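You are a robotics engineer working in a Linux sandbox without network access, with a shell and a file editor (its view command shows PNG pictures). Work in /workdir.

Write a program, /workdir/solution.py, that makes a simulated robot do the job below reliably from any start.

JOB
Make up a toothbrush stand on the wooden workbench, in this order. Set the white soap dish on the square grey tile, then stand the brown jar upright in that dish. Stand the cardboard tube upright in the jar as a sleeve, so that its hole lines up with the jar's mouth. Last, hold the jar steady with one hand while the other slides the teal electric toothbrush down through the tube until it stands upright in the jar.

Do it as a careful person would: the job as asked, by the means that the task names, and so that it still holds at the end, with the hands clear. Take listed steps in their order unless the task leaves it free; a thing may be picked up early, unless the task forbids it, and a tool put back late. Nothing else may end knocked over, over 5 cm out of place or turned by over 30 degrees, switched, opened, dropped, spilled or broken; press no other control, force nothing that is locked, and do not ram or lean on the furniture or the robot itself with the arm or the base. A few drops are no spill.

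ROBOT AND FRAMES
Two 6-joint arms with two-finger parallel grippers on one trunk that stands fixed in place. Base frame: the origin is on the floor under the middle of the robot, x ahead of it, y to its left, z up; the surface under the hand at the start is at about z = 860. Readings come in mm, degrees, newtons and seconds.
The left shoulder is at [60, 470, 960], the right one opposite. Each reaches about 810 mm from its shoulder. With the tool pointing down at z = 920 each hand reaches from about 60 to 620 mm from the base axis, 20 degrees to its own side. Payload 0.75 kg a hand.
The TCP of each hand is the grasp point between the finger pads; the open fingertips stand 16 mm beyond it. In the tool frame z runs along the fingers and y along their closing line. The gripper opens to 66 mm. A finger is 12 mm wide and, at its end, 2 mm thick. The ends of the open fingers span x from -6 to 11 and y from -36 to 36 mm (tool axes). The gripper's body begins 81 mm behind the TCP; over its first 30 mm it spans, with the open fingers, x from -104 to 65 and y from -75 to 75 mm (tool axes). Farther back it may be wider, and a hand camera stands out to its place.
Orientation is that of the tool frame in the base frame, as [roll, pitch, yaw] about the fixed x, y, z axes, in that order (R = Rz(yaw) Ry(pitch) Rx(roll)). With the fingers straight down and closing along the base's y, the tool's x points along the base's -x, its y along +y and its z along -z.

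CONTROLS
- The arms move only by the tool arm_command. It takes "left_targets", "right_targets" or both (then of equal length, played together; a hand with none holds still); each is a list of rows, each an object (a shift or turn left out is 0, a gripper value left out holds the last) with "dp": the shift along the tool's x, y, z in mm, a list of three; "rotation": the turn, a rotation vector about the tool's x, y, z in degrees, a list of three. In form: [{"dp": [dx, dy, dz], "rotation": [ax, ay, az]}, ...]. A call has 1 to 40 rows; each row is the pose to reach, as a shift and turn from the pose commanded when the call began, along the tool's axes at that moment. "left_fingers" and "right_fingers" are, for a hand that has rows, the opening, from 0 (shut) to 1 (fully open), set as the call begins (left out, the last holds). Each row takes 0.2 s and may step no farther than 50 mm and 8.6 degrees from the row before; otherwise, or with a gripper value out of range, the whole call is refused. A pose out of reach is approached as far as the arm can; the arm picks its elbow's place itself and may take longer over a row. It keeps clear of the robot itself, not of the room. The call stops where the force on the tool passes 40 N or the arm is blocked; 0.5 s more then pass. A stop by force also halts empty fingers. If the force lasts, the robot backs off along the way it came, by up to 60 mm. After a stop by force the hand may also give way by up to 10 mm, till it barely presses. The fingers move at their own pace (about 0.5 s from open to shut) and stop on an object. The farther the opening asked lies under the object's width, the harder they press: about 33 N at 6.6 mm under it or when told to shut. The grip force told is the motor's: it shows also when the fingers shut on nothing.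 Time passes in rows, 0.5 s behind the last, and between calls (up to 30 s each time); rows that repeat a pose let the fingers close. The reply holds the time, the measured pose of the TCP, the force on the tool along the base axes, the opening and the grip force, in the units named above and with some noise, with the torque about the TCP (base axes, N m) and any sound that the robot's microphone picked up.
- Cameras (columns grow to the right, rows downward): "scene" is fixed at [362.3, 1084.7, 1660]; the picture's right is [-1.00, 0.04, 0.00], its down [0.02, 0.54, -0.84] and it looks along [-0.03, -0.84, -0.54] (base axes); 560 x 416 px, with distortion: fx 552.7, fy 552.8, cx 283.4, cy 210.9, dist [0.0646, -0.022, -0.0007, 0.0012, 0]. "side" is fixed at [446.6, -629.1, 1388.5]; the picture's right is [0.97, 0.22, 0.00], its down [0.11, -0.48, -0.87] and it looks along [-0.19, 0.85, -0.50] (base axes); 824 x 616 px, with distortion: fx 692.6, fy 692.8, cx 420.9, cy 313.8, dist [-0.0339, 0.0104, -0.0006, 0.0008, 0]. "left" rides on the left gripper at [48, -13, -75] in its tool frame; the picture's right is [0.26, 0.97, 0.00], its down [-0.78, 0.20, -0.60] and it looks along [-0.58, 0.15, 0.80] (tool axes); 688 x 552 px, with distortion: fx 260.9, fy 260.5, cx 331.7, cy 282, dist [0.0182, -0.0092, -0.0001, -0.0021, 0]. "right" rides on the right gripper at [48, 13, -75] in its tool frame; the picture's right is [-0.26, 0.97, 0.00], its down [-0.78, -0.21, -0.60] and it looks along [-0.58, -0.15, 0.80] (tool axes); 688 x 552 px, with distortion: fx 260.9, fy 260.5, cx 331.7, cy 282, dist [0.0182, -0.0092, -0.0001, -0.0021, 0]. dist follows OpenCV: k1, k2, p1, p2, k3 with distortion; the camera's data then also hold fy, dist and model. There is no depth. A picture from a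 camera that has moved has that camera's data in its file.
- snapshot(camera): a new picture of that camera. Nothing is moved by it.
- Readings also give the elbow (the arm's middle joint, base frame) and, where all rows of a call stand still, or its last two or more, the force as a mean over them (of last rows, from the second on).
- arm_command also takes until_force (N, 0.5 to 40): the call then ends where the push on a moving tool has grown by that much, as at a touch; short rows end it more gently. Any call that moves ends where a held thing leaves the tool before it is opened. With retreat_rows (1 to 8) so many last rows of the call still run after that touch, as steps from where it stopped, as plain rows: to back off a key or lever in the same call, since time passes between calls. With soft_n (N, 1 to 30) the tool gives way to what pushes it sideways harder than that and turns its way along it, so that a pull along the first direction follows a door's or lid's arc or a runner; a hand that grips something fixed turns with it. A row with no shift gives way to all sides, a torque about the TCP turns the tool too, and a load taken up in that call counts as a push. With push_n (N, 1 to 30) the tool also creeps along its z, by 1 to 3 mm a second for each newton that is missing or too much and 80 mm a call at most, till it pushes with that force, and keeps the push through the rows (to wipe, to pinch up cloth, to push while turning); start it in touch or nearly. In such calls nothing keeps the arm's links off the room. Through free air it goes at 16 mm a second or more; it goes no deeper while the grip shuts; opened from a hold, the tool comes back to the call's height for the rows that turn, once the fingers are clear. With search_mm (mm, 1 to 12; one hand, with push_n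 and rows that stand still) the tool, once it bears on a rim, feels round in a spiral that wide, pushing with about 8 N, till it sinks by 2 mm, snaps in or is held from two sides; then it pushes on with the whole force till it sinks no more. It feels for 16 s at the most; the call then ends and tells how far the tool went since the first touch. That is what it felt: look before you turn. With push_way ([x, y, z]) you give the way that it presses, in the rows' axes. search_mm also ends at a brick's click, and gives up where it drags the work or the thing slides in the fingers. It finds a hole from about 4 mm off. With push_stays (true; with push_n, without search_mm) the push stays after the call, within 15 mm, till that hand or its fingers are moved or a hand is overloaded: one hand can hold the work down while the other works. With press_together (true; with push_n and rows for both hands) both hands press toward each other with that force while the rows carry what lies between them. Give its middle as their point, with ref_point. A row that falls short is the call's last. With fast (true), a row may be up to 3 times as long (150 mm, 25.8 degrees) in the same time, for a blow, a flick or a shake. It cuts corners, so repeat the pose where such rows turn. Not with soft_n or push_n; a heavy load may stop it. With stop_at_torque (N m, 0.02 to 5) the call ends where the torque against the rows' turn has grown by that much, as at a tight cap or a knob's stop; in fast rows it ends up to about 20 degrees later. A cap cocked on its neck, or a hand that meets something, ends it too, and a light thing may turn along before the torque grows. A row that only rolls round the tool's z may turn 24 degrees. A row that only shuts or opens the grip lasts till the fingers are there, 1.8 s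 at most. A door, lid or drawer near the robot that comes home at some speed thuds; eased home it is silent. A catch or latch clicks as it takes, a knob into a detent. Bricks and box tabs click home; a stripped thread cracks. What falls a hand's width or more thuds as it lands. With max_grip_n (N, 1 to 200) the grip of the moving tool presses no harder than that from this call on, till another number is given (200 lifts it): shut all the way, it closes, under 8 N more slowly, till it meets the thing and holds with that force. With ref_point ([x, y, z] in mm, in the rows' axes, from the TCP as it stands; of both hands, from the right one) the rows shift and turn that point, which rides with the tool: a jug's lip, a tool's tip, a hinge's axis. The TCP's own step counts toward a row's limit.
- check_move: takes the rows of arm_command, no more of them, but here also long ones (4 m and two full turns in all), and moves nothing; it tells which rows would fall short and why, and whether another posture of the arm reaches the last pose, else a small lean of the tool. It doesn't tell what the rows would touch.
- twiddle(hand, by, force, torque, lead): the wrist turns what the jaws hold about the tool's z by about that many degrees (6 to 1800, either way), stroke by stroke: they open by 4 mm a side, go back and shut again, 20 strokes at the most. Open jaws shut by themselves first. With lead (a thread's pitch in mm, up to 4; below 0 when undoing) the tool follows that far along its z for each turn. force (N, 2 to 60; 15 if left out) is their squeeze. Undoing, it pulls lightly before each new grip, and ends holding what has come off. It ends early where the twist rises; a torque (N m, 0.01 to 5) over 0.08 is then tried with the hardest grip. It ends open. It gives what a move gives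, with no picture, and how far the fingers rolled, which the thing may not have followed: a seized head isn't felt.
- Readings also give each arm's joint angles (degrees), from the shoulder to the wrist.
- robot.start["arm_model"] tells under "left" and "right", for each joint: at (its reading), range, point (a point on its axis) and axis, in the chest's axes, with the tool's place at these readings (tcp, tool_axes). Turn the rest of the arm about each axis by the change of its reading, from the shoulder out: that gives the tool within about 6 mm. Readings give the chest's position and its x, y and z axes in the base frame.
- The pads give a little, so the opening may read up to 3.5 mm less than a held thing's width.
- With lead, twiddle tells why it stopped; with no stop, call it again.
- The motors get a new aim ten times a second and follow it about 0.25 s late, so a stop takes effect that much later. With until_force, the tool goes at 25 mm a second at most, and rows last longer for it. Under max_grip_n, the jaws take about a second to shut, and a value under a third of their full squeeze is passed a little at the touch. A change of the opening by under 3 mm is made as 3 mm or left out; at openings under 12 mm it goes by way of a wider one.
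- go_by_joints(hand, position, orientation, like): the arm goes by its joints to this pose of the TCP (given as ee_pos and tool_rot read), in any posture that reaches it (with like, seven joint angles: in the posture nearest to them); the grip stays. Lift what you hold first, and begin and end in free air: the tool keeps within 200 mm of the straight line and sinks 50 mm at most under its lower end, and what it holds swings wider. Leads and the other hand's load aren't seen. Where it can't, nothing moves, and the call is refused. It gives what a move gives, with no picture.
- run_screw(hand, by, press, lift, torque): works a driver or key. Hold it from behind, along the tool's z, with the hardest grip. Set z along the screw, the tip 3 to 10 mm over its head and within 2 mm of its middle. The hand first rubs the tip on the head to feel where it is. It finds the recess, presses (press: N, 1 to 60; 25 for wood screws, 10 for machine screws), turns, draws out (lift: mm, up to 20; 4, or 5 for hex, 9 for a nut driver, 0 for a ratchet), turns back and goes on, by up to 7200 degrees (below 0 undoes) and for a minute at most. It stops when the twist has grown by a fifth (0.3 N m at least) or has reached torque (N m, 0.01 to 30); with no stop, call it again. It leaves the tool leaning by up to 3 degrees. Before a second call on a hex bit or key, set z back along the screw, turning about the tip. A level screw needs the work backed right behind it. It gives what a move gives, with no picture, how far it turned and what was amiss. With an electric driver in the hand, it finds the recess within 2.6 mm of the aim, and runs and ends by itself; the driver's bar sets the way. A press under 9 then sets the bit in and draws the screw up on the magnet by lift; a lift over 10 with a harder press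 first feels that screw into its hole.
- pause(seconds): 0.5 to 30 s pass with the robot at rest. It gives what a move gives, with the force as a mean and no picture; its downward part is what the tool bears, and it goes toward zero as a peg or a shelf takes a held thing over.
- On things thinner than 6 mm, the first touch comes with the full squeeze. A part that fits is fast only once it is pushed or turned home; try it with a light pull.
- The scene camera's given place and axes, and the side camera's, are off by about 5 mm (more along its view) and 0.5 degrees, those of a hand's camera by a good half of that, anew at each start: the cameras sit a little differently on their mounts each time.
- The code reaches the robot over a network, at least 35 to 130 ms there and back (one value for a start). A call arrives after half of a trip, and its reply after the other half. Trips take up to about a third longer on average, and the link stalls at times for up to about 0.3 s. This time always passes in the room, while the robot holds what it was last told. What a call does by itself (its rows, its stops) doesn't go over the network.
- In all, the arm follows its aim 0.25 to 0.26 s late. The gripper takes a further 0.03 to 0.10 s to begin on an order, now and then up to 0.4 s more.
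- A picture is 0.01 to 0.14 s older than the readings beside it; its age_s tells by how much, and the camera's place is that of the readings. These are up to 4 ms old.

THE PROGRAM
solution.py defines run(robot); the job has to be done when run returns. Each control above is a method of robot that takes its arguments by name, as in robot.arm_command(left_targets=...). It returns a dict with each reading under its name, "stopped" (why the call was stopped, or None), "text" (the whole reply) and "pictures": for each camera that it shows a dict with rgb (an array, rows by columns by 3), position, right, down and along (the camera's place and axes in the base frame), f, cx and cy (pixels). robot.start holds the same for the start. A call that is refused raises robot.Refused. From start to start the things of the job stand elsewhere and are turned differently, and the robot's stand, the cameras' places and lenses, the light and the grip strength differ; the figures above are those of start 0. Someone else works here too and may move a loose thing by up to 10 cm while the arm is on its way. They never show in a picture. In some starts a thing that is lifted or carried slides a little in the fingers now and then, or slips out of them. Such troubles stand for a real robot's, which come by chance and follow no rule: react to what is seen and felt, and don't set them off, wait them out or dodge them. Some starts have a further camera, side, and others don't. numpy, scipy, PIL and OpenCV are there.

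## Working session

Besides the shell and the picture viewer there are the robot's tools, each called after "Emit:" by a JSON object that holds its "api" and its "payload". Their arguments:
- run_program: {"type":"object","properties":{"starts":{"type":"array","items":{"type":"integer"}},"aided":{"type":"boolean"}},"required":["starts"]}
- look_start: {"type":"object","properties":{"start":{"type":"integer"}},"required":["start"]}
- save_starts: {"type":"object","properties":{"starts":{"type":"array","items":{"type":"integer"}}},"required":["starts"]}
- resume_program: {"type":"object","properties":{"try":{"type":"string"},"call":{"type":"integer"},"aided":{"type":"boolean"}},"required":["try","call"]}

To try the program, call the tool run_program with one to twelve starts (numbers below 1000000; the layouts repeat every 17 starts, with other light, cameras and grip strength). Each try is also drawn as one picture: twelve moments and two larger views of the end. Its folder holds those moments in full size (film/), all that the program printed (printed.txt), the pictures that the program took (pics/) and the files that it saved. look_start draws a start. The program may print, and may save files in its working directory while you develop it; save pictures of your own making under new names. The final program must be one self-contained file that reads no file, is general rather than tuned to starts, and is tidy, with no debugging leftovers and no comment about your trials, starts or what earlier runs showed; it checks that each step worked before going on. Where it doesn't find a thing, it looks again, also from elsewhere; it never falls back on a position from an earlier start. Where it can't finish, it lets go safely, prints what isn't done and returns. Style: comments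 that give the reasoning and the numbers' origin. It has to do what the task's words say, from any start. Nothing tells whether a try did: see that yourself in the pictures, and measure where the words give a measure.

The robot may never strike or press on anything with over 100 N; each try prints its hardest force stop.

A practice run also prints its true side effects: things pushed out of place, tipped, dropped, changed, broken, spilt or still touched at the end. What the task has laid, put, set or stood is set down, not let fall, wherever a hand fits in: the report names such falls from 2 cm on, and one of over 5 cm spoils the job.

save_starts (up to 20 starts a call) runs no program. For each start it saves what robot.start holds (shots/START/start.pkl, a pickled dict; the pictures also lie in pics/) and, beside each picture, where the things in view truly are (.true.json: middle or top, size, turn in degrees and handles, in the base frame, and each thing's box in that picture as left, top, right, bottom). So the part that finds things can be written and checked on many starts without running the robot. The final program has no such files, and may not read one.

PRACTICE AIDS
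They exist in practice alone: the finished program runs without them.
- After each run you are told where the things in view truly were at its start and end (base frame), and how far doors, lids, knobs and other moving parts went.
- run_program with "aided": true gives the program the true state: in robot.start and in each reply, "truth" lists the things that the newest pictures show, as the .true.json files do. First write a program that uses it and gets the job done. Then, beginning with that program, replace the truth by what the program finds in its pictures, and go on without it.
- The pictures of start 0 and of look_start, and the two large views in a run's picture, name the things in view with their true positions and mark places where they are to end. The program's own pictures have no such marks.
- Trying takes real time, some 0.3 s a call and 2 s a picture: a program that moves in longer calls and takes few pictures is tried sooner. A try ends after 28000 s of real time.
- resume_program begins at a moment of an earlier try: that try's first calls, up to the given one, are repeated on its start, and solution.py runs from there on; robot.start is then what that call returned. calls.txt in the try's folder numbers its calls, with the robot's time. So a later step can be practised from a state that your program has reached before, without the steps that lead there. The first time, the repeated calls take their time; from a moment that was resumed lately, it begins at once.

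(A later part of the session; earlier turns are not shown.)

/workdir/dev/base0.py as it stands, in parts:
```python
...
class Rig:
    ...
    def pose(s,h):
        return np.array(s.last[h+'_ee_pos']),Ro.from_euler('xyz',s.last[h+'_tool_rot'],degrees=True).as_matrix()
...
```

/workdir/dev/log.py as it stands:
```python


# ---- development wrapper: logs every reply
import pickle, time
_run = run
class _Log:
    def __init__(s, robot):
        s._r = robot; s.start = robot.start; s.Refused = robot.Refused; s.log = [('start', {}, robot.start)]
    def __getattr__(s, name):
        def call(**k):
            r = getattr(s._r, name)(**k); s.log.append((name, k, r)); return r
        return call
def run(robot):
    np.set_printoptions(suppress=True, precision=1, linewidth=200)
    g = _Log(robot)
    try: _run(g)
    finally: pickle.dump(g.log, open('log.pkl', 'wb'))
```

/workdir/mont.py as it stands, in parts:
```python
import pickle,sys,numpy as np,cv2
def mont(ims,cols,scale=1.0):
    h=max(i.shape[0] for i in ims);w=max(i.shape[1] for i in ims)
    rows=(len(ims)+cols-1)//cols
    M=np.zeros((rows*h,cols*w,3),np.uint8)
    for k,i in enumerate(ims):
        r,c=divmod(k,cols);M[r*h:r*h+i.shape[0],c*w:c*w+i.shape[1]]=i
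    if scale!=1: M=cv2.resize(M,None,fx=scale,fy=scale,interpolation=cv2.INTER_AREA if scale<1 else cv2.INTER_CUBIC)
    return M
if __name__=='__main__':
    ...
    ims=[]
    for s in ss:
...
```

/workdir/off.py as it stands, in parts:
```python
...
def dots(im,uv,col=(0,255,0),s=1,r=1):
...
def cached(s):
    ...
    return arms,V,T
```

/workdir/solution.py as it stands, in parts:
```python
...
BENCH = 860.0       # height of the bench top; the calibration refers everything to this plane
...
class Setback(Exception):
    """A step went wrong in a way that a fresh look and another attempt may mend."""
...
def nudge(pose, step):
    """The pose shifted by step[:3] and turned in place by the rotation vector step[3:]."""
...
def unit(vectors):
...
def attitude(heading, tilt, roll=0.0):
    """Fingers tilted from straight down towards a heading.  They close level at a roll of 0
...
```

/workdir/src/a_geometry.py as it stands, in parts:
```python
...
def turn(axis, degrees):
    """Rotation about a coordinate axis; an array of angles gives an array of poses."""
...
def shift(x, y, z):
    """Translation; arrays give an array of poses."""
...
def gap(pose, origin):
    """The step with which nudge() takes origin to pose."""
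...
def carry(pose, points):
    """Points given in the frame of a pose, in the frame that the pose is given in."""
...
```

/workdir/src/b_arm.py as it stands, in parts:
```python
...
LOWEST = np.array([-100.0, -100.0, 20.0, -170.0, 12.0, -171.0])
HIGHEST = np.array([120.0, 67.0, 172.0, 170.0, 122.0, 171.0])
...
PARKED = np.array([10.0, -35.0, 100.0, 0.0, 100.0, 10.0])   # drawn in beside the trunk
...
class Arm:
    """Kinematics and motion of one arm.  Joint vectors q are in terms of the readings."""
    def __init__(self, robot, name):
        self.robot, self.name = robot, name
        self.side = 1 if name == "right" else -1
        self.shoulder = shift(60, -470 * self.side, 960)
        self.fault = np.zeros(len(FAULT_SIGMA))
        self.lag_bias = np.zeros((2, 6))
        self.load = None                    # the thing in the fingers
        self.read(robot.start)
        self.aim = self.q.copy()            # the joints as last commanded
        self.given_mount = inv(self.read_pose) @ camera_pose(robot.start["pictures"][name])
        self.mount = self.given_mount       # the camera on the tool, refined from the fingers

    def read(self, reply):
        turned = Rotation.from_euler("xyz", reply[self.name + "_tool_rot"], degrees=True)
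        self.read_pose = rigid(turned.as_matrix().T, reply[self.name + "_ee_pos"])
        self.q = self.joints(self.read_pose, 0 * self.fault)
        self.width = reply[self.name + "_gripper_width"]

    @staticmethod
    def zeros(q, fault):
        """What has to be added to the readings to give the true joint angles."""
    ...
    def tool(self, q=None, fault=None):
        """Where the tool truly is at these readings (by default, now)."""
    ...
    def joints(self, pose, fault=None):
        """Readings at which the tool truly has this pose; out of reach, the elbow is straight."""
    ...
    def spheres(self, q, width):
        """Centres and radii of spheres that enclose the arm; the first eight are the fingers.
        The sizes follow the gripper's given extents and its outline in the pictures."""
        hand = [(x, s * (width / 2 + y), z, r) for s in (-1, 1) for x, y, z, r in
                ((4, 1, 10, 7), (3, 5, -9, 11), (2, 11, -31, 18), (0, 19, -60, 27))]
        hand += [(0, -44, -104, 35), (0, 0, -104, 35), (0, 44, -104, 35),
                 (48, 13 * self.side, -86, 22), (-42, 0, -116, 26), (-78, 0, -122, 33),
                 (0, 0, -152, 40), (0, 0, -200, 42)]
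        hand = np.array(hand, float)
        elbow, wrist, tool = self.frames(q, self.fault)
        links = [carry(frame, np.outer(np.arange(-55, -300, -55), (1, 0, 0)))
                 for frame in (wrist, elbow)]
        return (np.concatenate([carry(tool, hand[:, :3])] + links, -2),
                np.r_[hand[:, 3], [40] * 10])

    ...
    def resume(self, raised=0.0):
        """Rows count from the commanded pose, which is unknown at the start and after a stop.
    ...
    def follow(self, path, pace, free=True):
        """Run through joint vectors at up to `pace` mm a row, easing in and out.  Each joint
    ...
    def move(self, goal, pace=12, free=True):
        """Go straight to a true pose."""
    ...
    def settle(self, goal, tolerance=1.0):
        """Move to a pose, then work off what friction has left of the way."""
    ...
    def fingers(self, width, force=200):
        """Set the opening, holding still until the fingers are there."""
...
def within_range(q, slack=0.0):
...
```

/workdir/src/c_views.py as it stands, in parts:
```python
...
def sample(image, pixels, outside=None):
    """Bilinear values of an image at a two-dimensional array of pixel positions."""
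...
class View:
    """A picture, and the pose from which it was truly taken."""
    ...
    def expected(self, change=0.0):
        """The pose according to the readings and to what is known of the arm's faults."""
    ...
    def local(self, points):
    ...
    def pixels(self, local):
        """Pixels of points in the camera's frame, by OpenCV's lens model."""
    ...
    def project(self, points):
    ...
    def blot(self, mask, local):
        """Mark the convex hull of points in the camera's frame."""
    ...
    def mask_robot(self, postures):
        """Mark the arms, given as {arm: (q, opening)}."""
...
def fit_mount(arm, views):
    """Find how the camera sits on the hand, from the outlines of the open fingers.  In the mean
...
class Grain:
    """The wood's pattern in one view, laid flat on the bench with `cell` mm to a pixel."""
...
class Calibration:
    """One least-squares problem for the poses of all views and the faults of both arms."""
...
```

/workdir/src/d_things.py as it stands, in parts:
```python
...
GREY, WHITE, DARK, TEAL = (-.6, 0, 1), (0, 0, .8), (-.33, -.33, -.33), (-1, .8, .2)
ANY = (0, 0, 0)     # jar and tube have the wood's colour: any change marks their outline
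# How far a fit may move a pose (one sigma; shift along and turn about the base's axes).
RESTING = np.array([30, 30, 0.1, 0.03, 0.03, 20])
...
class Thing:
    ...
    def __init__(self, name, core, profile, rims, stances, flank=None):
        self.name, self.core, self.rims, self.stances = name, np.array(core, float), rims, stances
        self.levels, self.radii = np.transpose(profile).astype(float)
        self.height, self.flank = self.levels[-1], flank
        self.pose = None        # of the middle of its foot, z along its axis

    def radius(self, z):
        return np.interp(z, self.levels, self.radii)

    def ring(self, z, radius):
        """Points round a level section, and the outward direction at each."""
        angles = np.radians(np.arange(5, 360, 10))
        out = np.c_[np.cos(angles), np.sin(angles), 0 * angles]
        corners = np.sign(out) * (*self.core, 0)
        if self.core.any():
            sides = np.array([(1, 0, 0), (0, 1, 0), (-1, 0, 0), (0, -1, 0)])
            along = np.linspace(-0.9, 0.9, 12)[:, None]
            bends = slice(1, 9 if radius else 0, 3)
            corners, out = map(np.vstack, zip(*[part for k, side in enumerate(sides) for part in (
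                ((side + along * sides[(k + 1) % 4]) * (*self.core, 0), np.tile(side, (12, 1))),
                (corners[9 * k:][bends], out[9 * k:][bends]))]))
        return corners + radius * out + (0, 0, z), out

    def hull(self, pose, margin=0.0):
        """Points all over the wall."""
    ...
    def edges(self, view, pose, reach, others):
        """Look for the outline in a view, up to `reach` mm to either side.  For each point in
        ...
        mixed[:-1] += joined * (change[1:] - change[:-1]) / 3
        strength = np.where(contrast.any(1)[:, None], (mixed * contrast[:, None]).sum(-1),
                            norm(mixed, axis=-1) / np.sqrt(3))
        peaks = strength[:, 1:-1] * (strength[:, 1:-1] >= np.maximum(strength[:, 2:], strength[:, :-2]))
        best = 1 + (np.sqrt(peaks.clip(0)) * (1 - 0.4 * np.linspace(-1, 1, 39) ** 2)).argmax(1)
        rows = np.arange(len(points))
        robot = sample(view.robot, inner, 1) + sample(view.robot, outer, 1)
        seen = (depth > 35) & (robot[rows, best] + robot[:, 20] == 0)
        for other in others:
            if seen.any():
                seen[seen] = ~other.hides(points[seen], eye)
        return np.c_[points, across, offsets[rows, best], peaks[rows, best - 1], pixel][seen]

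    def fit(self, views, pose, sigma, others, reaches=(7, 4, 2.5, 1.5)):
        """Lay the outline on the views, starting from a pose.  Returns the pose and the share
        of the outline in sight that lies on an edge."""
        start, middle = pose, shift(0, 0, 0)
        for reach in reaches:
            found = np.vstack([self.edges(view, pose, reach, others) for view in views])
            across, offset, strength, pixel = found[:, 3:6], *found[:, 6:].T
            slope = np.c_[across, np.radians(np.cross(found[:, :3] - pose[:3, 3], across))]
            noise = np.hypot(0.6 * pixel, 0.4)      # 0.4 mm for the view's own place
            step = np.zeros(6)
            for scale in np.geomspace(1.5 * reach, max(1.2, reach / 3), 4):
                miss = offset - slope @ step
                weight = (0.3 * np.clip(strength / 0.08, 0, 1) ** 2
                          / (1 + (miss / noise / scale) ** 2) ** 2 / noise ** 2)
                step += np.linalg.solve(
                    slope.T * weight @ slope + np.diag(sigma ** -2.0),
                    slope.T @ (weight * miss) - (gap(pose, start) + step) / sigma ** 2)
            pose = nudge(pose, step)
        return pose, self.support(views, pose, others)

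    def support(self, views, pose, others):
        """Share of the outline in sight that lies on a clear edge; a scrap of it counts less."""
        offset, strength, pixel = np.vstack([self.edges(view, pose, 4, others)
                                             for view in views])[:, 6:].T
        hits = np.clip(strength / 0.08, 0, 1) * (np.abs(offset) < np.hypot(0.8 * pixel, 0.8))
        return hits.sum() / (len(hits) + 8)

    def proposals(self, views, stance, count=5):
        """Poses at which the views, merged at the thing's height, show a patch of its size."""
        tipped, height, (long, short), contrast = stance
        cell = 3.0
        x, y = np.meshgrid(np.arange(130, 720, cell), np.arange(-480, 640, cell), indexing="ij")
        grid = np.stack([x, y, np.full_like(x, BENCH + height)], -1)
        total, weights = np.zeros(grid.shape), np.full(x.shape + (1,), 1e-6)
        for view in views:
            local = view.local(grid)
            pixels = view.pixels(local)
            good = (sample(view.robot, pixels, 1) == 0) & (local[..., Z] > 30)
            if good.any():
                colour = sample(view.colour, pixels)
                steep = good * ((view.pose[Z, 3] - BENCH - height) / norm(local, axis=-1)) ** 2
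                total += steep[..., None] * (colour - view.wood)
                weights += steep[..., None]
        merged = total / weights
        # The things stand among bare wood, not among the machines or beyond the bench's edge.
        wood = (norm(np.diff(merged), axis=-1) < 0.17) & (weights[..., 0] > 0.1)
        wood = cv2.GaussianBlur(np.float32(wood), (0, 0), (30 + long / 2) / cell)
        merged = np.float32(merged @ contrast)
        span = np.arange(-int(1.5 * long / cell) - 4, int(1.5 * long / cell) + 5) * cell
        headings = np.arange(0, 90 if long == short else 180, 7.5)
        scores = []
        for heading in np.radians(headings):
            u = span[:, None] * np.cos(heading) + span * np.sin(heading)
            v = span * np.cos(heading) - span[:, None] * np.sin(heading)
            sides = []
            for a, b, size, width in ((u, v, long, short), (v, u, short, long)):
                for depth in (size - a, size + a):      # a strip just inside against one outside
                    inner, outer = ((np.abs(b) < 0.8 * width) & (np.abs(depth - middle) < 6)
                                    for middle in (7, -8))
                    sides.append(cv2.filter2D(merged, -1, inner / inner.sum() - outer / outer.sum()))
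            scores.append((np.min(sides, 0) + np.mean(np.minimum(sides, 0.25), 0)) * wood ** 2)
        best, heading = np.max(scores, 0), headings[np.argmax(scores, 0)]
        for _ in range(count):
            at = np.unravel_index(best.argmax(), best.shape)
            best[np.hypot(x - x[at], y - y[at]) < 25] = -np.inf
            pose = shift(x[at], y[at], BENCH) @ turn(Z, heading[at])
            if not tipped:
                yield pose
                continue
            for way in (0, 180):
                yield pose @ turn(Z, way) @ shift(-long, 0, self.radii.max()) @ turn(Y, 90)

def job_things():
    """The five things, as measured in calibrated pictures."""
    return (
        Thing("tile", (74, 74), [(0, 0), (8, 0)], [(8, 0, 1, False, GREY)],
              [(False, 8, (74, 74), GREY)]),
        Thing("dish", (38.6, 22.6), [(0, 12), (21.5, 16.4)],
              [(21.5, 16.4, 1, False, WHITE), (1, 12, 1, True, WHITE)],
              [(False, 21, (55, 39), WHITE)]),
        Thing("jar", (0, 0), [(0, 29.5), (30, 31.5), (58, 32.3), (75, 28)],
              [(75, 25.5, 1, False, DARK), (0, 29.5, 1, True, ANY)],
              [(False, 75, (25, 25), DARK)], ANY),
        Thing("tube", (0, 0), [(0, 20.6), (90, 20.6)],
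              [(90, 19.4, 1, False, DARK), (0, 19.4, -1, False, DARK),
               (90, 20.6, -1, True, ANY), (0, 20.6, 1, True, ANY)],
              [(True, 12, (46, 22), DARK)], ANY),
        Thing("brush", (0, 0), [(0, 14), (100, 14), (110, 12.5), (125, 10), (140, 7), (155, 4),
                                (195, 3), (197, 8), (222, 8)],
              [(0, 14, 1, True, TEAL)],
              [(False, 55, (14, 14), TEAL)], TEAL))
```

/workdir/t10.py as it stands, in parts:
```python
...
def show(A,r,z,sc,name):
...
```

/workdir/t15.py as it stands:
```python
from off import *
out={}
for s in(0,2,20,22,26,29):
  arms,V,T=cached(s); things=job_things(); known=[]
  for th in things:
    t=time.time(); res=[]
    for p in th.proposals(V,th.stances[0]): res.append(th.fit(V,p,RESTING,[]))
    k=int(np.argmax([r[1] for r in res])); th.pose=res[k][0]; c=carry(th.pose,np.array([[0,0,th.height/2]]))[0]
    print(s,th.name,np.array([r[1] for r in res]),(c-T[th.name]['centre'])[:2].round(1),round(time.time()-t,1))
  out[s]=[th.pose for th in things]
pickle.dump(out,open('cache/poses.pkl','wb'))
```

```bash
cd /workdir; cat >> off.py <<'E'
def overlay(v,th,pose,others=(),size=200,reach=4,out=360):
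    e=th.edges(v,pose,reach,others); c=v.project(carry(pose,np.array([[0,0,th.height/2]])))[0]
    if len(e)<6: return None
    uv=v.project(e[:,:3]); c=(uv.max(0)+uv.min(0))/2; size=max((uv.max(0)-uv.min(0)).max()*1.35,40); s=out/size
    M=np.array([[s,0,out/2-c[0]*s],[0,s,out/2-c[1]*s]]); im=cv2.warpAffine(v.picture['rgb'][:,:,::-1].copy(),M,(out,out),flags=cv2.INTER_CUBIC)
    f=lambda u:u*s+M[:,2]
    dots(im,f(uv),(0,255,0),r=1.2); dots(im,f(v.project(e[:,:3]+e[:,3:6]*e[:,6:7])[e[:,7]>.05]),(0,0,255),r=1.2)
    return im
E
cat > t17.py <<'E'
from off import *
P=pickle.load(open('cache/poses.pkl','rb')); ims=[]
for s in P:
  arms,V,T=cached(s); things=job_things(); th=things[3]; off=(P[s][0][:3,3]-T['tile']['centre'])*(1,1,0)
  p=shift(*(off+T['tube']['centre']))@shift(-45,0,0.6)@turn(Y,90); q,sup=th.fit(V,p,RESTING,[]); print(s,gap(q,p),sup,[x[:2,3].round() for x in th.proposals(V,th.stances[0])][::2],p[:2,3])
  if s in(2,26): ims+=[i for i in [overlay(v,th,q,out=260) for v in V] if i is not None][:9]
cv2.imwrite('/tmp/m.png',mont(ims,6,1))
E
python t17.py
```

```text
0 [ 0.01  0.34 -0.03 -0.    0.    0.02] 0.6785011092828989 [array([391., -58.]), array([414., -25.]), array([328., 327.]), array([333., 285.]), array([337., -58.])] [330.63 319.41]
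2 [-2.23 -0.34  0.01 -0.   -0.   -0.85] 0.25624025479510354 [array([442., -70.]), array([409., -96.]), array([692., 134.]), array([475., -19.]), array([695.,  86.])] [658.43 307.17]
20 [ 0.07 -4.96 -0.    0.   -0.    0.82] 0.23902523319658592 [array([674., 627.]), array([500., -83.]), array([472., -69.]), array([733., 618.]), array([730.,  27.])] [607.46 -71.6 ]
22 [-1.94  0.58  0.01  0.   -0.   -1.72] 0.20907032705384213 [array([ 422., -105.]), array([733.,  33.]), array([511., -64.]), array([736.,  87.]), array([486., -39.])] [563.2  226.05]
26 [-1.81  2.09 -0.01  0.    0.   -4.88] 0.20184558510024847 [array([658., 621.]), array([420., 234.]), array([738.,  38.]), array([ 538., -186.]), array([695.,  89.])] [648.16 261.52]
29 [-0.65  0.25  0.02  0.   -0.    0.01] 0.7021299453376858 [array([700., 597.]), array([459., 189.]), array([573., 621.]), array([ 486., -237.]), array([438., 604.])] [376.27 225.  ]
```

View /tmp/m.png

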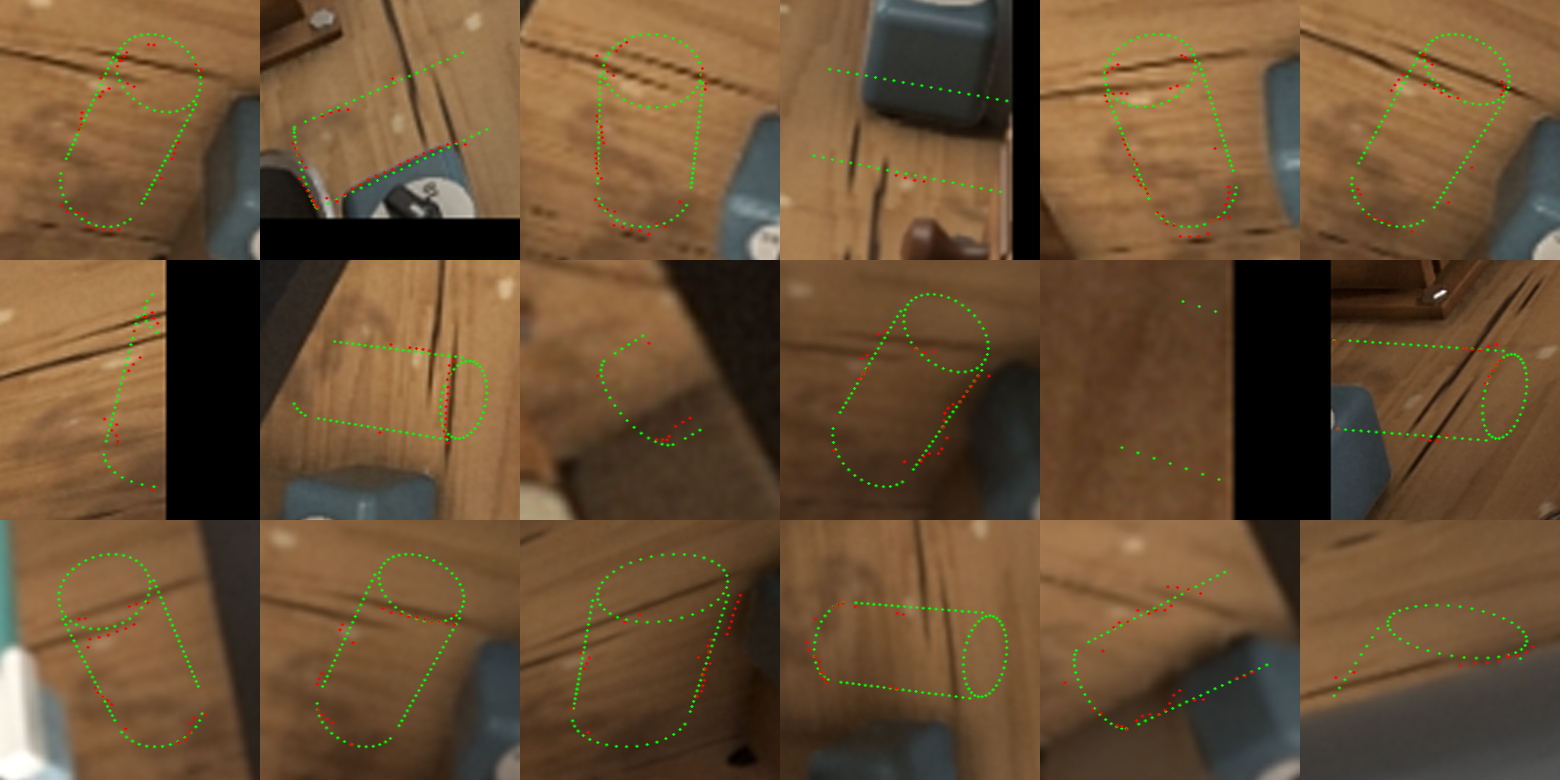

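```bash
cd /workdir; cat > t14.py <<'E'
from off import *
ims=[]
for s in(2,20,22):
  arms,V,T=cached(s)
  for z in(868,876,884):
    x,y=np.meshgrid(np.arange(200,640,1.5),np.arange(-300,460,1.5),indexing='ij'); G=np.stack([x,y,0*x+z],-1)
    S=0;W=0
    for v in V:
        l=v.local(G); uv=v.pixels(l); ok=(sample(v.robot,uv,1)==0)&(l[...,2]>30); c=sample(v.colour,uv); c=c-v.wood
        w=ok*((v.pose[2,3]-z)/norm(l,axis=-1))**2; S=S+c*w[...,None]; W=W+w
    m=S/(W[...,None]+1e-6); l=m.mean(2); l=l-cv2.GaussianBlur(l,(0,0),20)
    f=[norm(np.diff(m),axis=-1)*600,128+500*l,128+500*l][(z-868)//8]
    ims.append(np.uint8(np.dstack([f]*3).clip(0,255))[::-1,::-1])
cv2.imwrite('/tmp/m.png',mont(ims,3,1))
E
python t14.py
```

```text
(no output)
```

View /tmp/m.png

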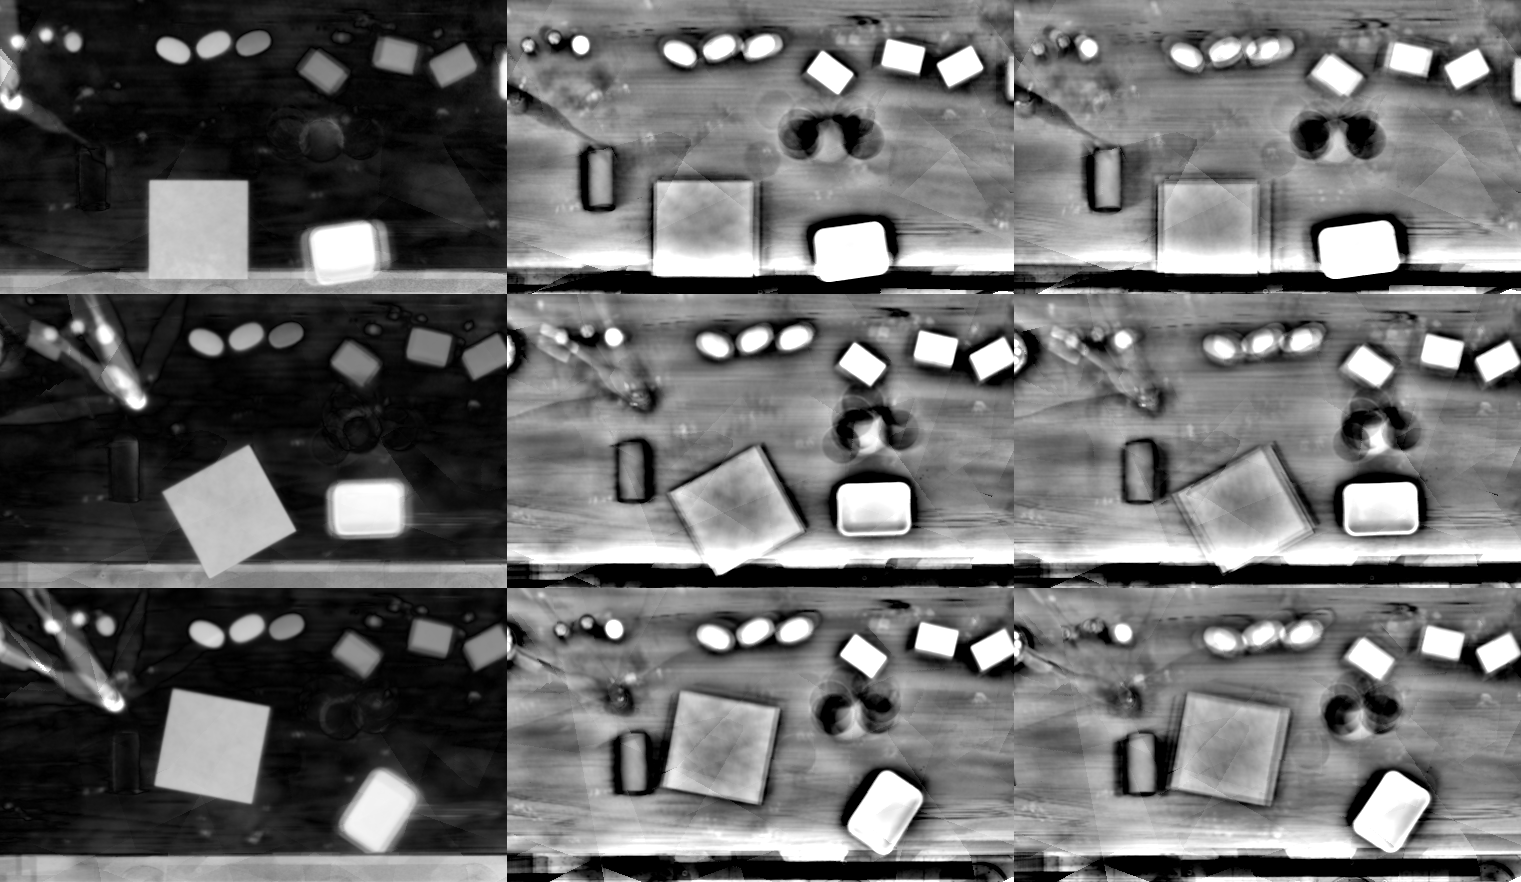

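```bash
cd /workdir; python - <<'E'
s=open('src/d_things.py').read()
a=s.index("        merged = total / weights"); b=s.index("        span = np.arange")
s=s[:a]+'''        merged = np.float32(total / weights @ contrast)
'''+s[b:]
a=s.index("            sides = []\n"); b=s.index("        best, heading = np.max")
s=s[:a]+'''            sides = []
            for depth, along, width in ((long - u, v, short), (long + u, v, short),
                                        (short - v, u, long), (short + v, u, long)):
                for pair in strips:
                    a, b = ((np.abs(along) < 0.8 * width) & (np.abs(depth - d) < 4.5) for d in pair)
                    sides.append(cv2.filter2D(merged, -1, a / a.sum() - b / b.sum()))
            scores.append(np.min(sides, 0) + 0.3 * np.mean(np.minimum(sides, 0.4), 0))
'''+s[b:]
s=s.replace("tipped, height, (long, short), contrast = stance","tipped, height, (long, short), contrast, strips = stance")
s=s.replace("(74, 74), GREY)","(74, 74), GREY, PATCH)").replace("(55, 39), WHITE)","(55, 39), WHITE, PATCH)").replace("(25, 25), DARK)","(25, 25), DARK, PATCH)").replace("(14, 14), TEAL)","(14, 14), TEAL, PATCH)").replace("(True, 12, (46, 22), DARK)","(True, 16, (45, 22), DARK, FRAME)")
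s=s.replace("# How far a fit may","""# Depths inside a patch's border that are compared: a patch differs from what lies outside it,
# a frame (the shadow round a lying tube) from what lies on both sides of it.
PATCH, FRAME = [(7, -8)], [(0, 13), (0, -13)]
# How far a fit may""")
s=s.replace("[(8, 0, 1, False, GREY)]","[(7.7, 0.4, 1, False, GREY)]")
s=s.replace("[(0, 12), (21.5, 16.4)]","[(0, 9), (3, 10.5), (21, 17)]").replace("[(21.5, 16.4, 1, False, WHITE), (1, 12, 1, True, WHITE)]","[(20.8, 17, 1, False, WHITE), (3, 10.3, 1, True, WHITE)]")
s=s.replace("[(0, 29.5), (30, 31.5), (58, 32.3), (75, 28)]","[(0, 29.7), (30, 31.5), (58, 32.8), (75, 28.3)]").replace("(0, 29.5, 1, True, ANY)","(0, 29.7, 1, True, ANY)")
s=s.replace("[(0, 14), (100, 14), (110, 12.5), (125, 10), (140, 7), (155, 4),\n                                (195, 3), (197, 8), (222, 8)]","[(0, 13.6), (20, 14.3), (60, 13.3), (100, 13.2), (110, 12.3), (125, 10.2),\n                                (140, 6.8), (155, 3.5), (195, 2.8), (197, 8), (222, 8)]").replace("[(0, 14, 1, True, TEAL)]","[(2.4, 13.6, 1, True, TEAL)]")
open('src/d_things.py','w').write(s)
E
python t15.py; python t16.py
```

```text
0 tile [0.97 0.2  0.23 0.14 0.22] [ 0.7 -0.6] 0.5
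0 dish [0.88 0.25 0.25 0.23 0.22] [ 0.2 -1. ] 0.8
0 jar [0.88 0.35 0.34 0.19 0.21] [ 0.3 -0.8] 0.6
0 tube [0.54 0.55 0.4  0.4  0.24 0.24 0.4  0.39 0.31 0.31] [ 0.7 -1. ] 1.5
0 brush [0.9  0.07 0.08 0.19 0.15] [ 0.3 -0.5] 0.6
2 tile [0.92 0.28 0.19 0.19 0.29] [-5.6 -0.1] 0.5
2 dish [0.92 0.22 0.23 0.17 0.18] [-5.2  0.2] 0.8
2 jar [0.87 0.39 0.25 0.2  0.2 ] [-5.4  0.1] 0.6
2 tube [0.65 0.66 0.24 0.25 0.3  0.29 0.22 0.23 0.25 0.25] [-5.  -0.5] 1.5
2 brush [0.88 0.24 0.17 0.1  0.23] [-5.7 -0.4] 0.6
20 tile [0.92 0.31 0.23 0.2  0.15] [-2.1  1. ] 0.5
20 dish [0.93 0.21 0.43 0.19 0.29] [-2.   1.1] 0.8
20 jar [0.89 0.41 0.37 0.22 0.29] [-2.2  1.1] 0.6
20 tube [0.69 0.68 0.35 0.35 0.43 0.43 0.32 0.32 0.31 0.31] [-2.1  1. ] 1.4
20 brush [0.87 0.09 0.09 0.17 0.14] [-2.8  0.7] 0.6
22 tile [0.95 0.29 0.22 0.18 0.19] [ 1.  -0.6] 0.5
22 dish [0.88 0.18 0.29 0.26 0.23] [ 1.5 -0.3] 0.8
22 jar [0.86 0.47 0.2  0.2  0.09] [ 1.2 -0.2] 0.6
22 tube [0.68 0.67 0.35 0.33 0.33 0.33 0.39 0.4  0.29 0.29] [ 0.7 -0. ] 1.4
22 brush [0.89 0.07 0.07 0.19 0.21] [ 0.2 -0.8] 0.6
26 tile [0.94 0.2  0.18 0.32 0.19] [0.8 0.9] 0.5
26 dish [0.93 0.21 0.27 0.3  0.24] [1.7 1.7] 0.8
26 jar [0.44 0.87 0.23 0.34 0.21] [1.1 2.2] 0.5
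26 tube [0.61 0.62 0.52 0.52 0.34 0.36 0.29 0.31 0.41 0.42] [0.4 0.4] 1.4
26 brush [0.83 0.18 0.09 0.12 0.11] [-0.5  0.8] 0.6
29 tile [0.95 0.16 0.22 0.26 0.27] [-3.6  5. ] 0.5
29 dish [0.9  0.24 0.3  0.31 0.17] [-2.5  3.9] 0.8
29 jar [0.89 0.33 0.24 0.3  0.33] [-2.1  4.5] 0.6
29 tube [0.36 0.36 0.2  0.22 0.28 0.29 0.7  0.7  0.26 0.26] [-4.4  5.3] 1.4
29 brush [0.86 0.12 0.14 0.17 0.12] [-5.6  6. ] 0.6
('tile', 0) 3446 dr,dz [-0.18 -0.14] mad 0.31
('dish', 0) 3110 dr,dz [ 0.1  -0.26] mad 0.28
('dish', 1) 381 dr,dz [0.02 0.5 ] mad 0.55
('jar', 0) 2163 dr,dz [-0.08 -0.05] mad 0.25
('jar', 1) 820 dr,dz [ 0.04 -0.28] mad 0.27
('jar', 'f') [(5, 0.2), (13, 0.2), (21, 0.0), (29, 0.0), (37, 0.0), (45, 0.0), (53, 0.0), (61, 0.3), (69, 0.4)]
('tube', 0) 389 dr,dz [-0.16  0.04] mad 0.29
('tube', 3) 229 dr,dz [0.13 0.3 ] mad 0.28
('tube', 'f') [(5, 0.0), (13, 0.0), (21, -0.2), (29, -0.2), (37, -0.2), (45, 0.0), (53, 0.0), (61, 0.0), (69, 0.0), (77, 0.2), (85, 0.4)]
('brush', 0) 750 dr,dz [0.04 0.26] mad 0.46
('brush', 'f') [(5, -0.2), (13, 0.2), (21, 0.4), (29, -1.0), (37, -1.0), (45, -0.2), (53, 0.0), (61, 0.0), (69, 0.0), (77, -0.2), (85, -0.2), (93, -0.3), (101, -0.2), (109, 0.2), (117, 0.0), (125, 0.0), (133, 0.2), (141, -0.2), (149, -0.4), (157, 0.0), (165, 0.0), (173, 0.0), (181, 0.0), (189, 0.0)]
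('tube', 1) 383 dr,dz [-0.11 -0.08] mad 0.25
('tube', 2) 321 dr,dz [ 0.26 -0.22] mad 0.36
```

```bash
cd /workdir; python - <<'E'
s=open('src/d_things.py').read()
a=s.index("    def fit(self"); b=s.index("    def support(")
s=s[:a]+'''    def fit(self, views, pose, sigma, others, pivot=None, reaches=(7, 4, 2.5, 1.5)):
        """Lay the outline on the views, starting from a pose and turning about a pivot.
        Returns the share of the outline that lies on an edge, and the pose."""
        start = frame = shift(*(self.middle(pose) if pivot is None else pivot))
        inside = inv(start) @ pose
        for reach in reaches:
            found = np.vstack([self.edges(view, frame @ inside, reach, others) for view in views])
            across, offset, strength, pixel = found[:, 3:6], *found[:, 6:].T
            slope = np.c_[across, np.radians(np.cross(found[:, :3] - frame[:3, 3], across))]
            noise = np.hypot(0.6 * pixel, 0.4)      # 0.4 mm for the view's own place
            step = np.zeros(6)
            for scale in np.geomspace(1.5 * reach, max(1.2, reach / 3), 4):
                miss = offset - slope @ step
                weight = (0.3 * np.clip(strength / CLEAR_EDGE, 0, 1) ** 2
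                          / (1 + (miss / noise / scale) ** 2) ** 2 / noise ** 2)
                step += np.linalg.solve(
                    slope.T * weight @ slope + np.diag(sigma ** -2.0),
                    slope.T @ (weight * miss) - (gap(frame, start) + step) / sigma ** 2)
            frame = nudge(frame, step)
        return self.support(views, frame @ inside, others)[0], frame @ inside

'''+s[b:]
a=s.index("    def support("); b=s.index("    def proposals(")
s=s[:a]+'''    def support(self, views, pose, others):
        """Share of the outline in sight that lies on a clear edge (a scrap of outline counts
        less), and how many of its points are in sight."""
        offset, strength, pixel = np.vstack([self.edges(view, pose, 4, others)
                                             for view in views])[:, 6:].T
        hits = np.clip(strength / CLEAR_EDGE, 0, 1) * (np.abs(offset) < np.hypot(0.8 * pixel, 0.8))
        return hits.sum() / (len(hits) + 8), len(hits)

'''+s[b:]
s=s.replace("# How far a fit may","CLEAR_EDGE = 0.08   # a step of 8 % in colour; grain and noise mostly stay under half of that\n# How far a fit may")
s=s.replace('''    def ring(self''','''    def middle(self, pose=None):
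        return (self.pose if pose is None else pose)[:3] @ (0, 0, self.height / 2, 1)

    def ring(self''')
s=s.replace("        self.pose = None        # of the middle of its foot, z along its axis\n","        self.pose = None        # of the middle of its foot, z along its axis\n        self.views = []         # the views taken since it last moved\n")
s=s.replace("def proposals(self, views, stance, count=5):","def proposals(self, views, stance, others, count=6):")
s=s.replace('''        for _ in range(count):
            at =''','''        for other in others:
            best[other.distance(grid - (0, 0, height)) < (other.height > 10) * 15.0] = -np.inf
        for _ in range(count):
            at =''')
s=s.replace("[(7.7, 0.4, 1, False, GREY)]","[(7.6, 0.2, 1, False, GREY)]").replace("[(20.8, 17, 1, False, WHITE), (3, 10.3, 1, True, WHITE)]","[(20.6, 17.1, 1, False, WHITE), (3.4, 10.3, 1, True, WHITE)]")
open('src/d_things.py','w').write(s)
s=open('src/b_arm.py').read()
s=s.replace("        self.load = None                    # the thing in the fingers\n","        self.load = self.grip = None        # the thing in the fingers; its pose in the tool\n")
s=s.replace('''        self.width = reply[self.name + "_gripper_width"]
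''','''        self.width = reply[self.name + "_gripper_width"]
        if self.load:
            self.load.pose = self.tool() @ self.grip
''')
s=s.replace("(-42, 0, -116, 26), (-78, 0, -122, 33),","(-42, 0, -116, 26), (-76, 0, -122, 37),")
open('src/b_arm.py','w').write(s)
E
cat > src/e_bench.py <<'E'

# ---------------------------------------------------------------------- looking and travelling

# Right-hand poses (x, y, z, heading, tilt, roll) for the first look round; the left hand mirrors
# them.  They are 55 mm above the tallest thing and vary every joint, to show each one's fault.
SURVEY = ((310, -330, 1150, 40, 5, 0), (380, -200, 1150, -5, 5, 0), (300, -60, 1150, 50, 20, 0),
          (430, -130, 1155, 20, 40, -130), (440, -150, 1155, 65, 40, 130))
FOUND = 0.5         # share of an outline on edges: true places give 0.55 to 0.95, others 0.2 to 0.4
FAST, SLOW = 34, 5  # mm a row, through free air and close to a thing


class Bench:
    """What is known of the bench, and ways to move over it without touching anything."""

    def __init__(self, robot):
        self.robot = robot
        self.left, self.right = self.arms = Arm(robot, "left"), Arm(robot, "right")
        self.tile, self.dish, self.jar, self.tube, self.brush = self.things = job_things()
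        self.fixed = [name for name in robot.start["pictures"] if name not in ("left", "right")]
        self.fixed_poses, self.calibration = {}, None

    def other(self, arm):
        return self.right if arm is self.left else self.left

    def known(self, *but):
        return [thing for thing in self.things if thing.pose is not None and thing not in but]

    def postures(self):
        return {arm: (arm.q, arm.width) for arm in self.arms}

    def picture(self, camera):
        """A new view from an arm or from a fixed camera (given by name)."""
        arm = camera if camera in self.arms else None
        name = arm.name if arm else camera
        return View(self.robot.snapshot(camera=name)["pictures"][name], arm)

    def survey(self):
        """Look over the bench with every camera, calibrate, and find the things."""
        taken = [(View(self.robot.start["pictures"][arm.name], arm), self.postures())
                 for arm in self.arms]
        for arm in self.arms:
            arm.resume(raised=5)
            arm.follow([PARKED], FAST)
        for name in self.fixed:
            taken.append((self.picture(name), self.postures()))
            self.fixed_poses[name] = taken[-1][0].pose
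        for arm in self.arms:
            for q in self.lookouts(arm):
                arm.follow([q], FAST)
                taken.append((self.picture(arm), self.postures()))
            arm.follow([PARKED], FAST)
            fit_mount(arm, [view for view, _ in taken if view.arm is arm])
        views = [view for view, _ in taken]
        for view, postures in taken:
            view.pose[:] = view.expected()
            view.mask_robot(postures)
        self.calibration = Calibration(self.arms, views)
        # The tube is the hardest to tell from the wood, so the others are found first.
        for thing in (self.tile, self.dish, self.jar, self.brush, self.tube):
            if not self.search(thing, views):
                self.find(thing)

    @staticmethod
    def lookouts(arm):
        s = arm.side
        return [arm.joints(shift(x, s * y, z) @ attitude(s * heading, tilt, s * roll))
                for x, y, z, heading, tilt, roll in SURVEY]

    def look(self, *cameras):
        """New, located views from these cameras."""
        views = [self.picture(camera) for camera in cameras]
        for camera, view in zip(cameras, views):
            view.mask_robot(self.postures())
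            for thing in self.known(self.tile):
                view.blot(view.covered, view.local(thing.hull(thing.pose, 6)))
            if view.arm:
                view.arm.q = view.q
                self.calibration.add(view)
            else:
                view.pose = self.fixed_poses[camera]
                Grain(view, 3.0)
        return views

    def search(self, thing, views):
        """Look for a thing all over the bench in these views; tell whether it was found."""
        others = self.known(thing)
        fits = [thing.fit(views, pose, RESTING, others) for stance in thing.stances
                for pose in thing.proposals(views, stance, others)]
        share, pose = max(fits, key=lambda fit: fit[0])
        note("search", thing.name, np.sort([f[0] for f in fits])[::-1][:4] * 100, pose[:3, 3])
        if share > FOUND:
            thing.pose, thing.views = pose, list(views)
        return share > FOUND

    def find(self, thing):
        """Search for a thing in fresh views, from more and more places."""
        views = self.look(*self.arms, *self.fixed)
        if self.search(thing, views):
            return
        for arm in self.arms:
            if not arm.load:
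                for q in self.lookouts(arm)[:3]:
                    if self.clearance(arm, q) > 25:
                        self.travel(arm, q)
                        views += self.look(arm)
                self.travel(arm, PARKED)
                if self.search(thing, views):
                    return
        raise Setback(f"the {thing.name} is nowhere to be seen")

    def review(self, views, *needed):
        """Bring the resting things up to date with new views.  One that should show and
        doesn't has been moved and is searched for; so is a needed one that doesn't show.
        Tells whether all were where they had been."""
        held = [arm.load for arm in self.arms]
        steady = True
        for thing in self.known(*held):
            others = self.known(thing)
            share, pose = thing.fit(views, thing.pose, RESTING, others)
            in_sight = thing.support(views, thing.pose, others)[1]
            moved = norm(thing.middle(pose) - thing.middle())
            if thing in needed or share < 0.45 and in_sight > 40 or moved > 2:
                note("review", thing.name, round(share, 2), in_sight, round(moved, 1))
            if share > 0.4:
                thing.views = thing.views[-8:] + views if moved < 2.5 else list(views)
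                thing.pose = thing.fit(thing.views, pose, RESTING, others, reaches=(2.5, 1.5))[1]
            elif in_sight > 60 or thing in needed:
                steady = False
                if not self.search(thing, views):
                    self.find(thing)
        return steady

    def clearance(self, arm, q, width=None, touch=()):
        """Least distance of an arm and its load from everything else, for joint vectors q.
        Fingers and load may come close to the things in `touch`, and then also to the bench."""
        centres, radii = arm.spheres(q, arm.width if width is None else width)
        working = np.arange(len(radii)) < 8
        if arm.load:
            load = carry(arm.tool(q), arm.load.hull(arm.grip)[::2])
            centres = np.concatenate([centres, load], -2)
            radii, working = (np.pad(v, (0, load.shape[-2]), constant_values=c)
                              for v, c in ((radii, 0), (working, True)))
        exempt = np.where(working, np.inf, 0)
        # Soaps and the like, up to 30 mm high, lie in the back half; machines line the far edge.
        floor = BENCH + 30 * (centres[..., X] > 500)
        room = np.minimum(centres[..., Z] - floor, np.maximum(620 - centres[..., X],
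                                                              centres[..., Z] - 1250))
        room = room + (exempt if touch else 0)
        for thing in self.known(arm.load):
            room = np.minimum(room, thing.distance(centres) + (exempt if thing in touch else 0))
        other = self.other(arm)
        for centre, radius in zip(*other.spheres(other.q, other.width)):
            room = np.minimum(room, norm(centres - centre, axis=-1) - radius)
        return (room - radii).min(-1)

    def strain(self, arm, poses, width=None, touch=()):
        """How bad tool poses are: infinite where out of reach or too tight, else growing near
        a joint's limit, a singularity or an obstacle.  Also gives their joint vectors."""
        q = arm.joints(poses)
        fine = within_range(q)
        margin = np.minimum(q[fine] - LOWEST, HIGHEST - q[fine])
        room = self.clearance(arm, q[fine], width, touch)
        cost = np.full(fine.shape, np.inf)
        cost[fine] = ((np.maximum(1 - margin / (10, 10, 20, 20, 25, 15), 0) ** 2).sum(-1)
                      + (np.maximum(35 - room, 0) / 20) ** 2 + np.where(room < 3, np.inf, 0))
        return cost, q

    def travel(self, arm, goal):
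        """Go to a joint vector by the shortest of a family of detours that keeps clear."""
        ends = np.array([arm.q, goal])
        poses = arm.tool(ends)
        inward = unit((arm.shoulder[:3, 3] - poses[:, :3, 3]) * (1, 1, 0))
        wanted = min(30, self.clearance(arm, ends).min() - 2)
        routes = [ends, np.array([arm.q, PARKED, goal])]
        for back, up in itertools.product((0, 60, 130, 220), (0, 30, 70, 130, 200, 260)):
            via = arm.joints(shift(*(back * inward + (0, 0, up)).T) @ poses).clip(LOWEST, HIGHEST)
            routes += [np.array([arm.q, *part, goal]) for part in (via[:1], via[1:], via)]
        routes.sort(key=lambda route: norm(np.diff(arm.tool(route)[:, :3, 3], axis=0), axis=1).sum())
        best, widest = None, -np.inf
        for route in routes:
            path = np.vstack([np.linspace(a, b, 3 + int(np.abs(b - a) @ (6, 6, 4, 2, 2, 1) / 25))
                              for a, b in zip(route, route[1:])])
            room = self.clearance(arm, path).min()
            if room > widest:
                best, widest = route, room
            if room >= wanted:
                break
        if widest < min(wanted, 10):
            raise Setback(f"there is no clear way for the {arm.name} arm")
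        arm.follow(best[1:], FAST if not arm.load else 0.7 * FAST)

    def watch(self, arm, point):
        """Bring an idle arm's camera to bear on a point, well clear of the other arm's work."""
        heading, tilt, distance, roll = (v.ravel() for v in np.meshgrid(
            np.arange(-180, 180, 15), (10, 25, 40, 55), (230, 290, 360, 450), (0, 180)))
        # The point is put 17 degrees above the picture's middle, where no finger hides it.
        camera = inv(arm.mount)
        sight = arm.mount[:3] @ np.r_[np.outer((0, -0.29, 0.96), distance), [1 + 0 * distance]]
        poses = attitude(heading, tilt, roll)
        poses[:, :3, 3] = point - (poses[:, :3, :3] @ sight.T[..., None])[..., 0]
        cost, q = self.strain(arm, poses)
        eyes = (poses @ arm.mount)[:, :3, 3]
        other = self.other(arm)
        centres, radii = other.spheres(other.q, other.width)
        lines = point + np.linspace(0.25, 1, 8)[:, None, None] * (eyes - point)
        free = (norm(lines[..., None, :] - centres, axis=-1) - radii).min((0, 2))
        slant = unit(eyes - point)[:, Z]
        cost += (distance / 150 + 6 * (slant - 0.65) ** 2 + (np.maximum(35 - free, 0) / 15) ** 2
                 + (np.maximum(90 - self.clearance(arm, q), 0) / 25) ** 2
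                 + np.abs(q - arm.q).sum(1) / 500)
        self.travel(arm, q[cost.argmin()] if np.isfinite(cost.min()) else PARKED)

E
cat > dev/note.py <<'E'

def note(*a):
    print(*[np.round(x,1) if isinstance(x,np.ndarray) else x for x in a])
E
cat > dev/t_grip.py <<'E'
def pose_true(t,th):
    return np.array(t['centre']),t.get('tilt'),t['yaw']
def truth(robot,name):
    for n,k,r in robot.log[::-1]:
        for t in r.get('truth') or []:
            if t['name']==name: return t['centre'],t.get('tilt'),t['yaw']
def best(b,arm,poses,w,touch):
    c=b.strain(arm,poses,w,touch)[0]+b.strain(arm,poses@shift(0,0,-70),w,touch)[0]; note('cost',c.min()); return poses[c.argmin()]
def run(robot):
    b=Bench(robot); b.survey(); a=b.right
    # dish
    d=b.dish
    G=np.array([turn(Z,s)@shift(0,37.3,12)@attitude(h,20,0)@shift(-3.5,0,-12) for s in(0,180) for h in(0,180)])
    P=best(b,a,d.pose@G,30,(d,)); g=inv(d.pose)@P
    b.travel(a,a.joints(P@shift(0,0,-70))); a.fingers(30); b.review(b.look(a),d); P=d.pose@g
    a.settle(P@shift(0,0,-25)); a.settle(P); b.look(a); a.fingers(0,20); b.look(a,'side'); note('dish w',a.width,truth(robot,'soap dish'))
    a.move(shift(0,0,30)@P); v=b.look(a,*b.fixed); note('lifted',a.width,truth(robot,'soap dish'))
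    sh,p=d.fit(v,shift(0,0,30)@d.pose,np.array([4,4,4,10,10,10.]),b.known(d),P[:3,3]+(0,0,30),(14,10,7,4,2.5,1.5)); note(sh,gap(p,d.pose))
    a.move(P,SLOW); a.fingers(30); a.move(P@shift(0,0,-70)); b.review(b.look(a),d)
    # jar
    j=b.jar; a.fingers(66)
    for zz,short,tilt in((40,6,45),(25,8,55),(50,12,50)):
        G=np.array([shift(0,0,zz)@attitude(h,tilt,0)@shift(-3,0,-short) for h in range(0,360,10)])
        P=best(b,a,j.pose@G,66,(j,)); g=inv(j.pose)@P
        b.travel(a,a.joints(P@shift(0,0,-70))); b.review(b.look(a),j); P=j.pose@g; note('jar',truth(robot,'refill jar'))
        a.settle(P@shift(0,0,-28),.6); a.move(P,3,False); b.look(a); note('in',gap(a.tool(),P),truth(robot,'refill jar'))
        a.fingers(0,20); b.look(a,'side'); note('w',a.width,truth(robot,'refill jar'))
        a.move(shift(0,0,20)@P); b.look(a,'side'); note('lifted',a.width,truth(robot,'refill jar'))
        a.move(P,SLOW); a.fingers(66); a.move(P@shift(0,0,-70),SLOW); b.review(b.look(a,'side'),j); note('left',truth(robot,'refill jar'))
E
cat > mk.sh <<'E'
#!/bin/bash
# mk.sh [test file]
cd /workdir; cat src/[a-e]_*.py ${1:-src/f_job.py} dev/note.py dev/log.py > solution.py; python -m py_compile solution.py
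E
chmod +x mk.sh; ./mk.sh dev/t_grip.py
```

```text
(no output)
```

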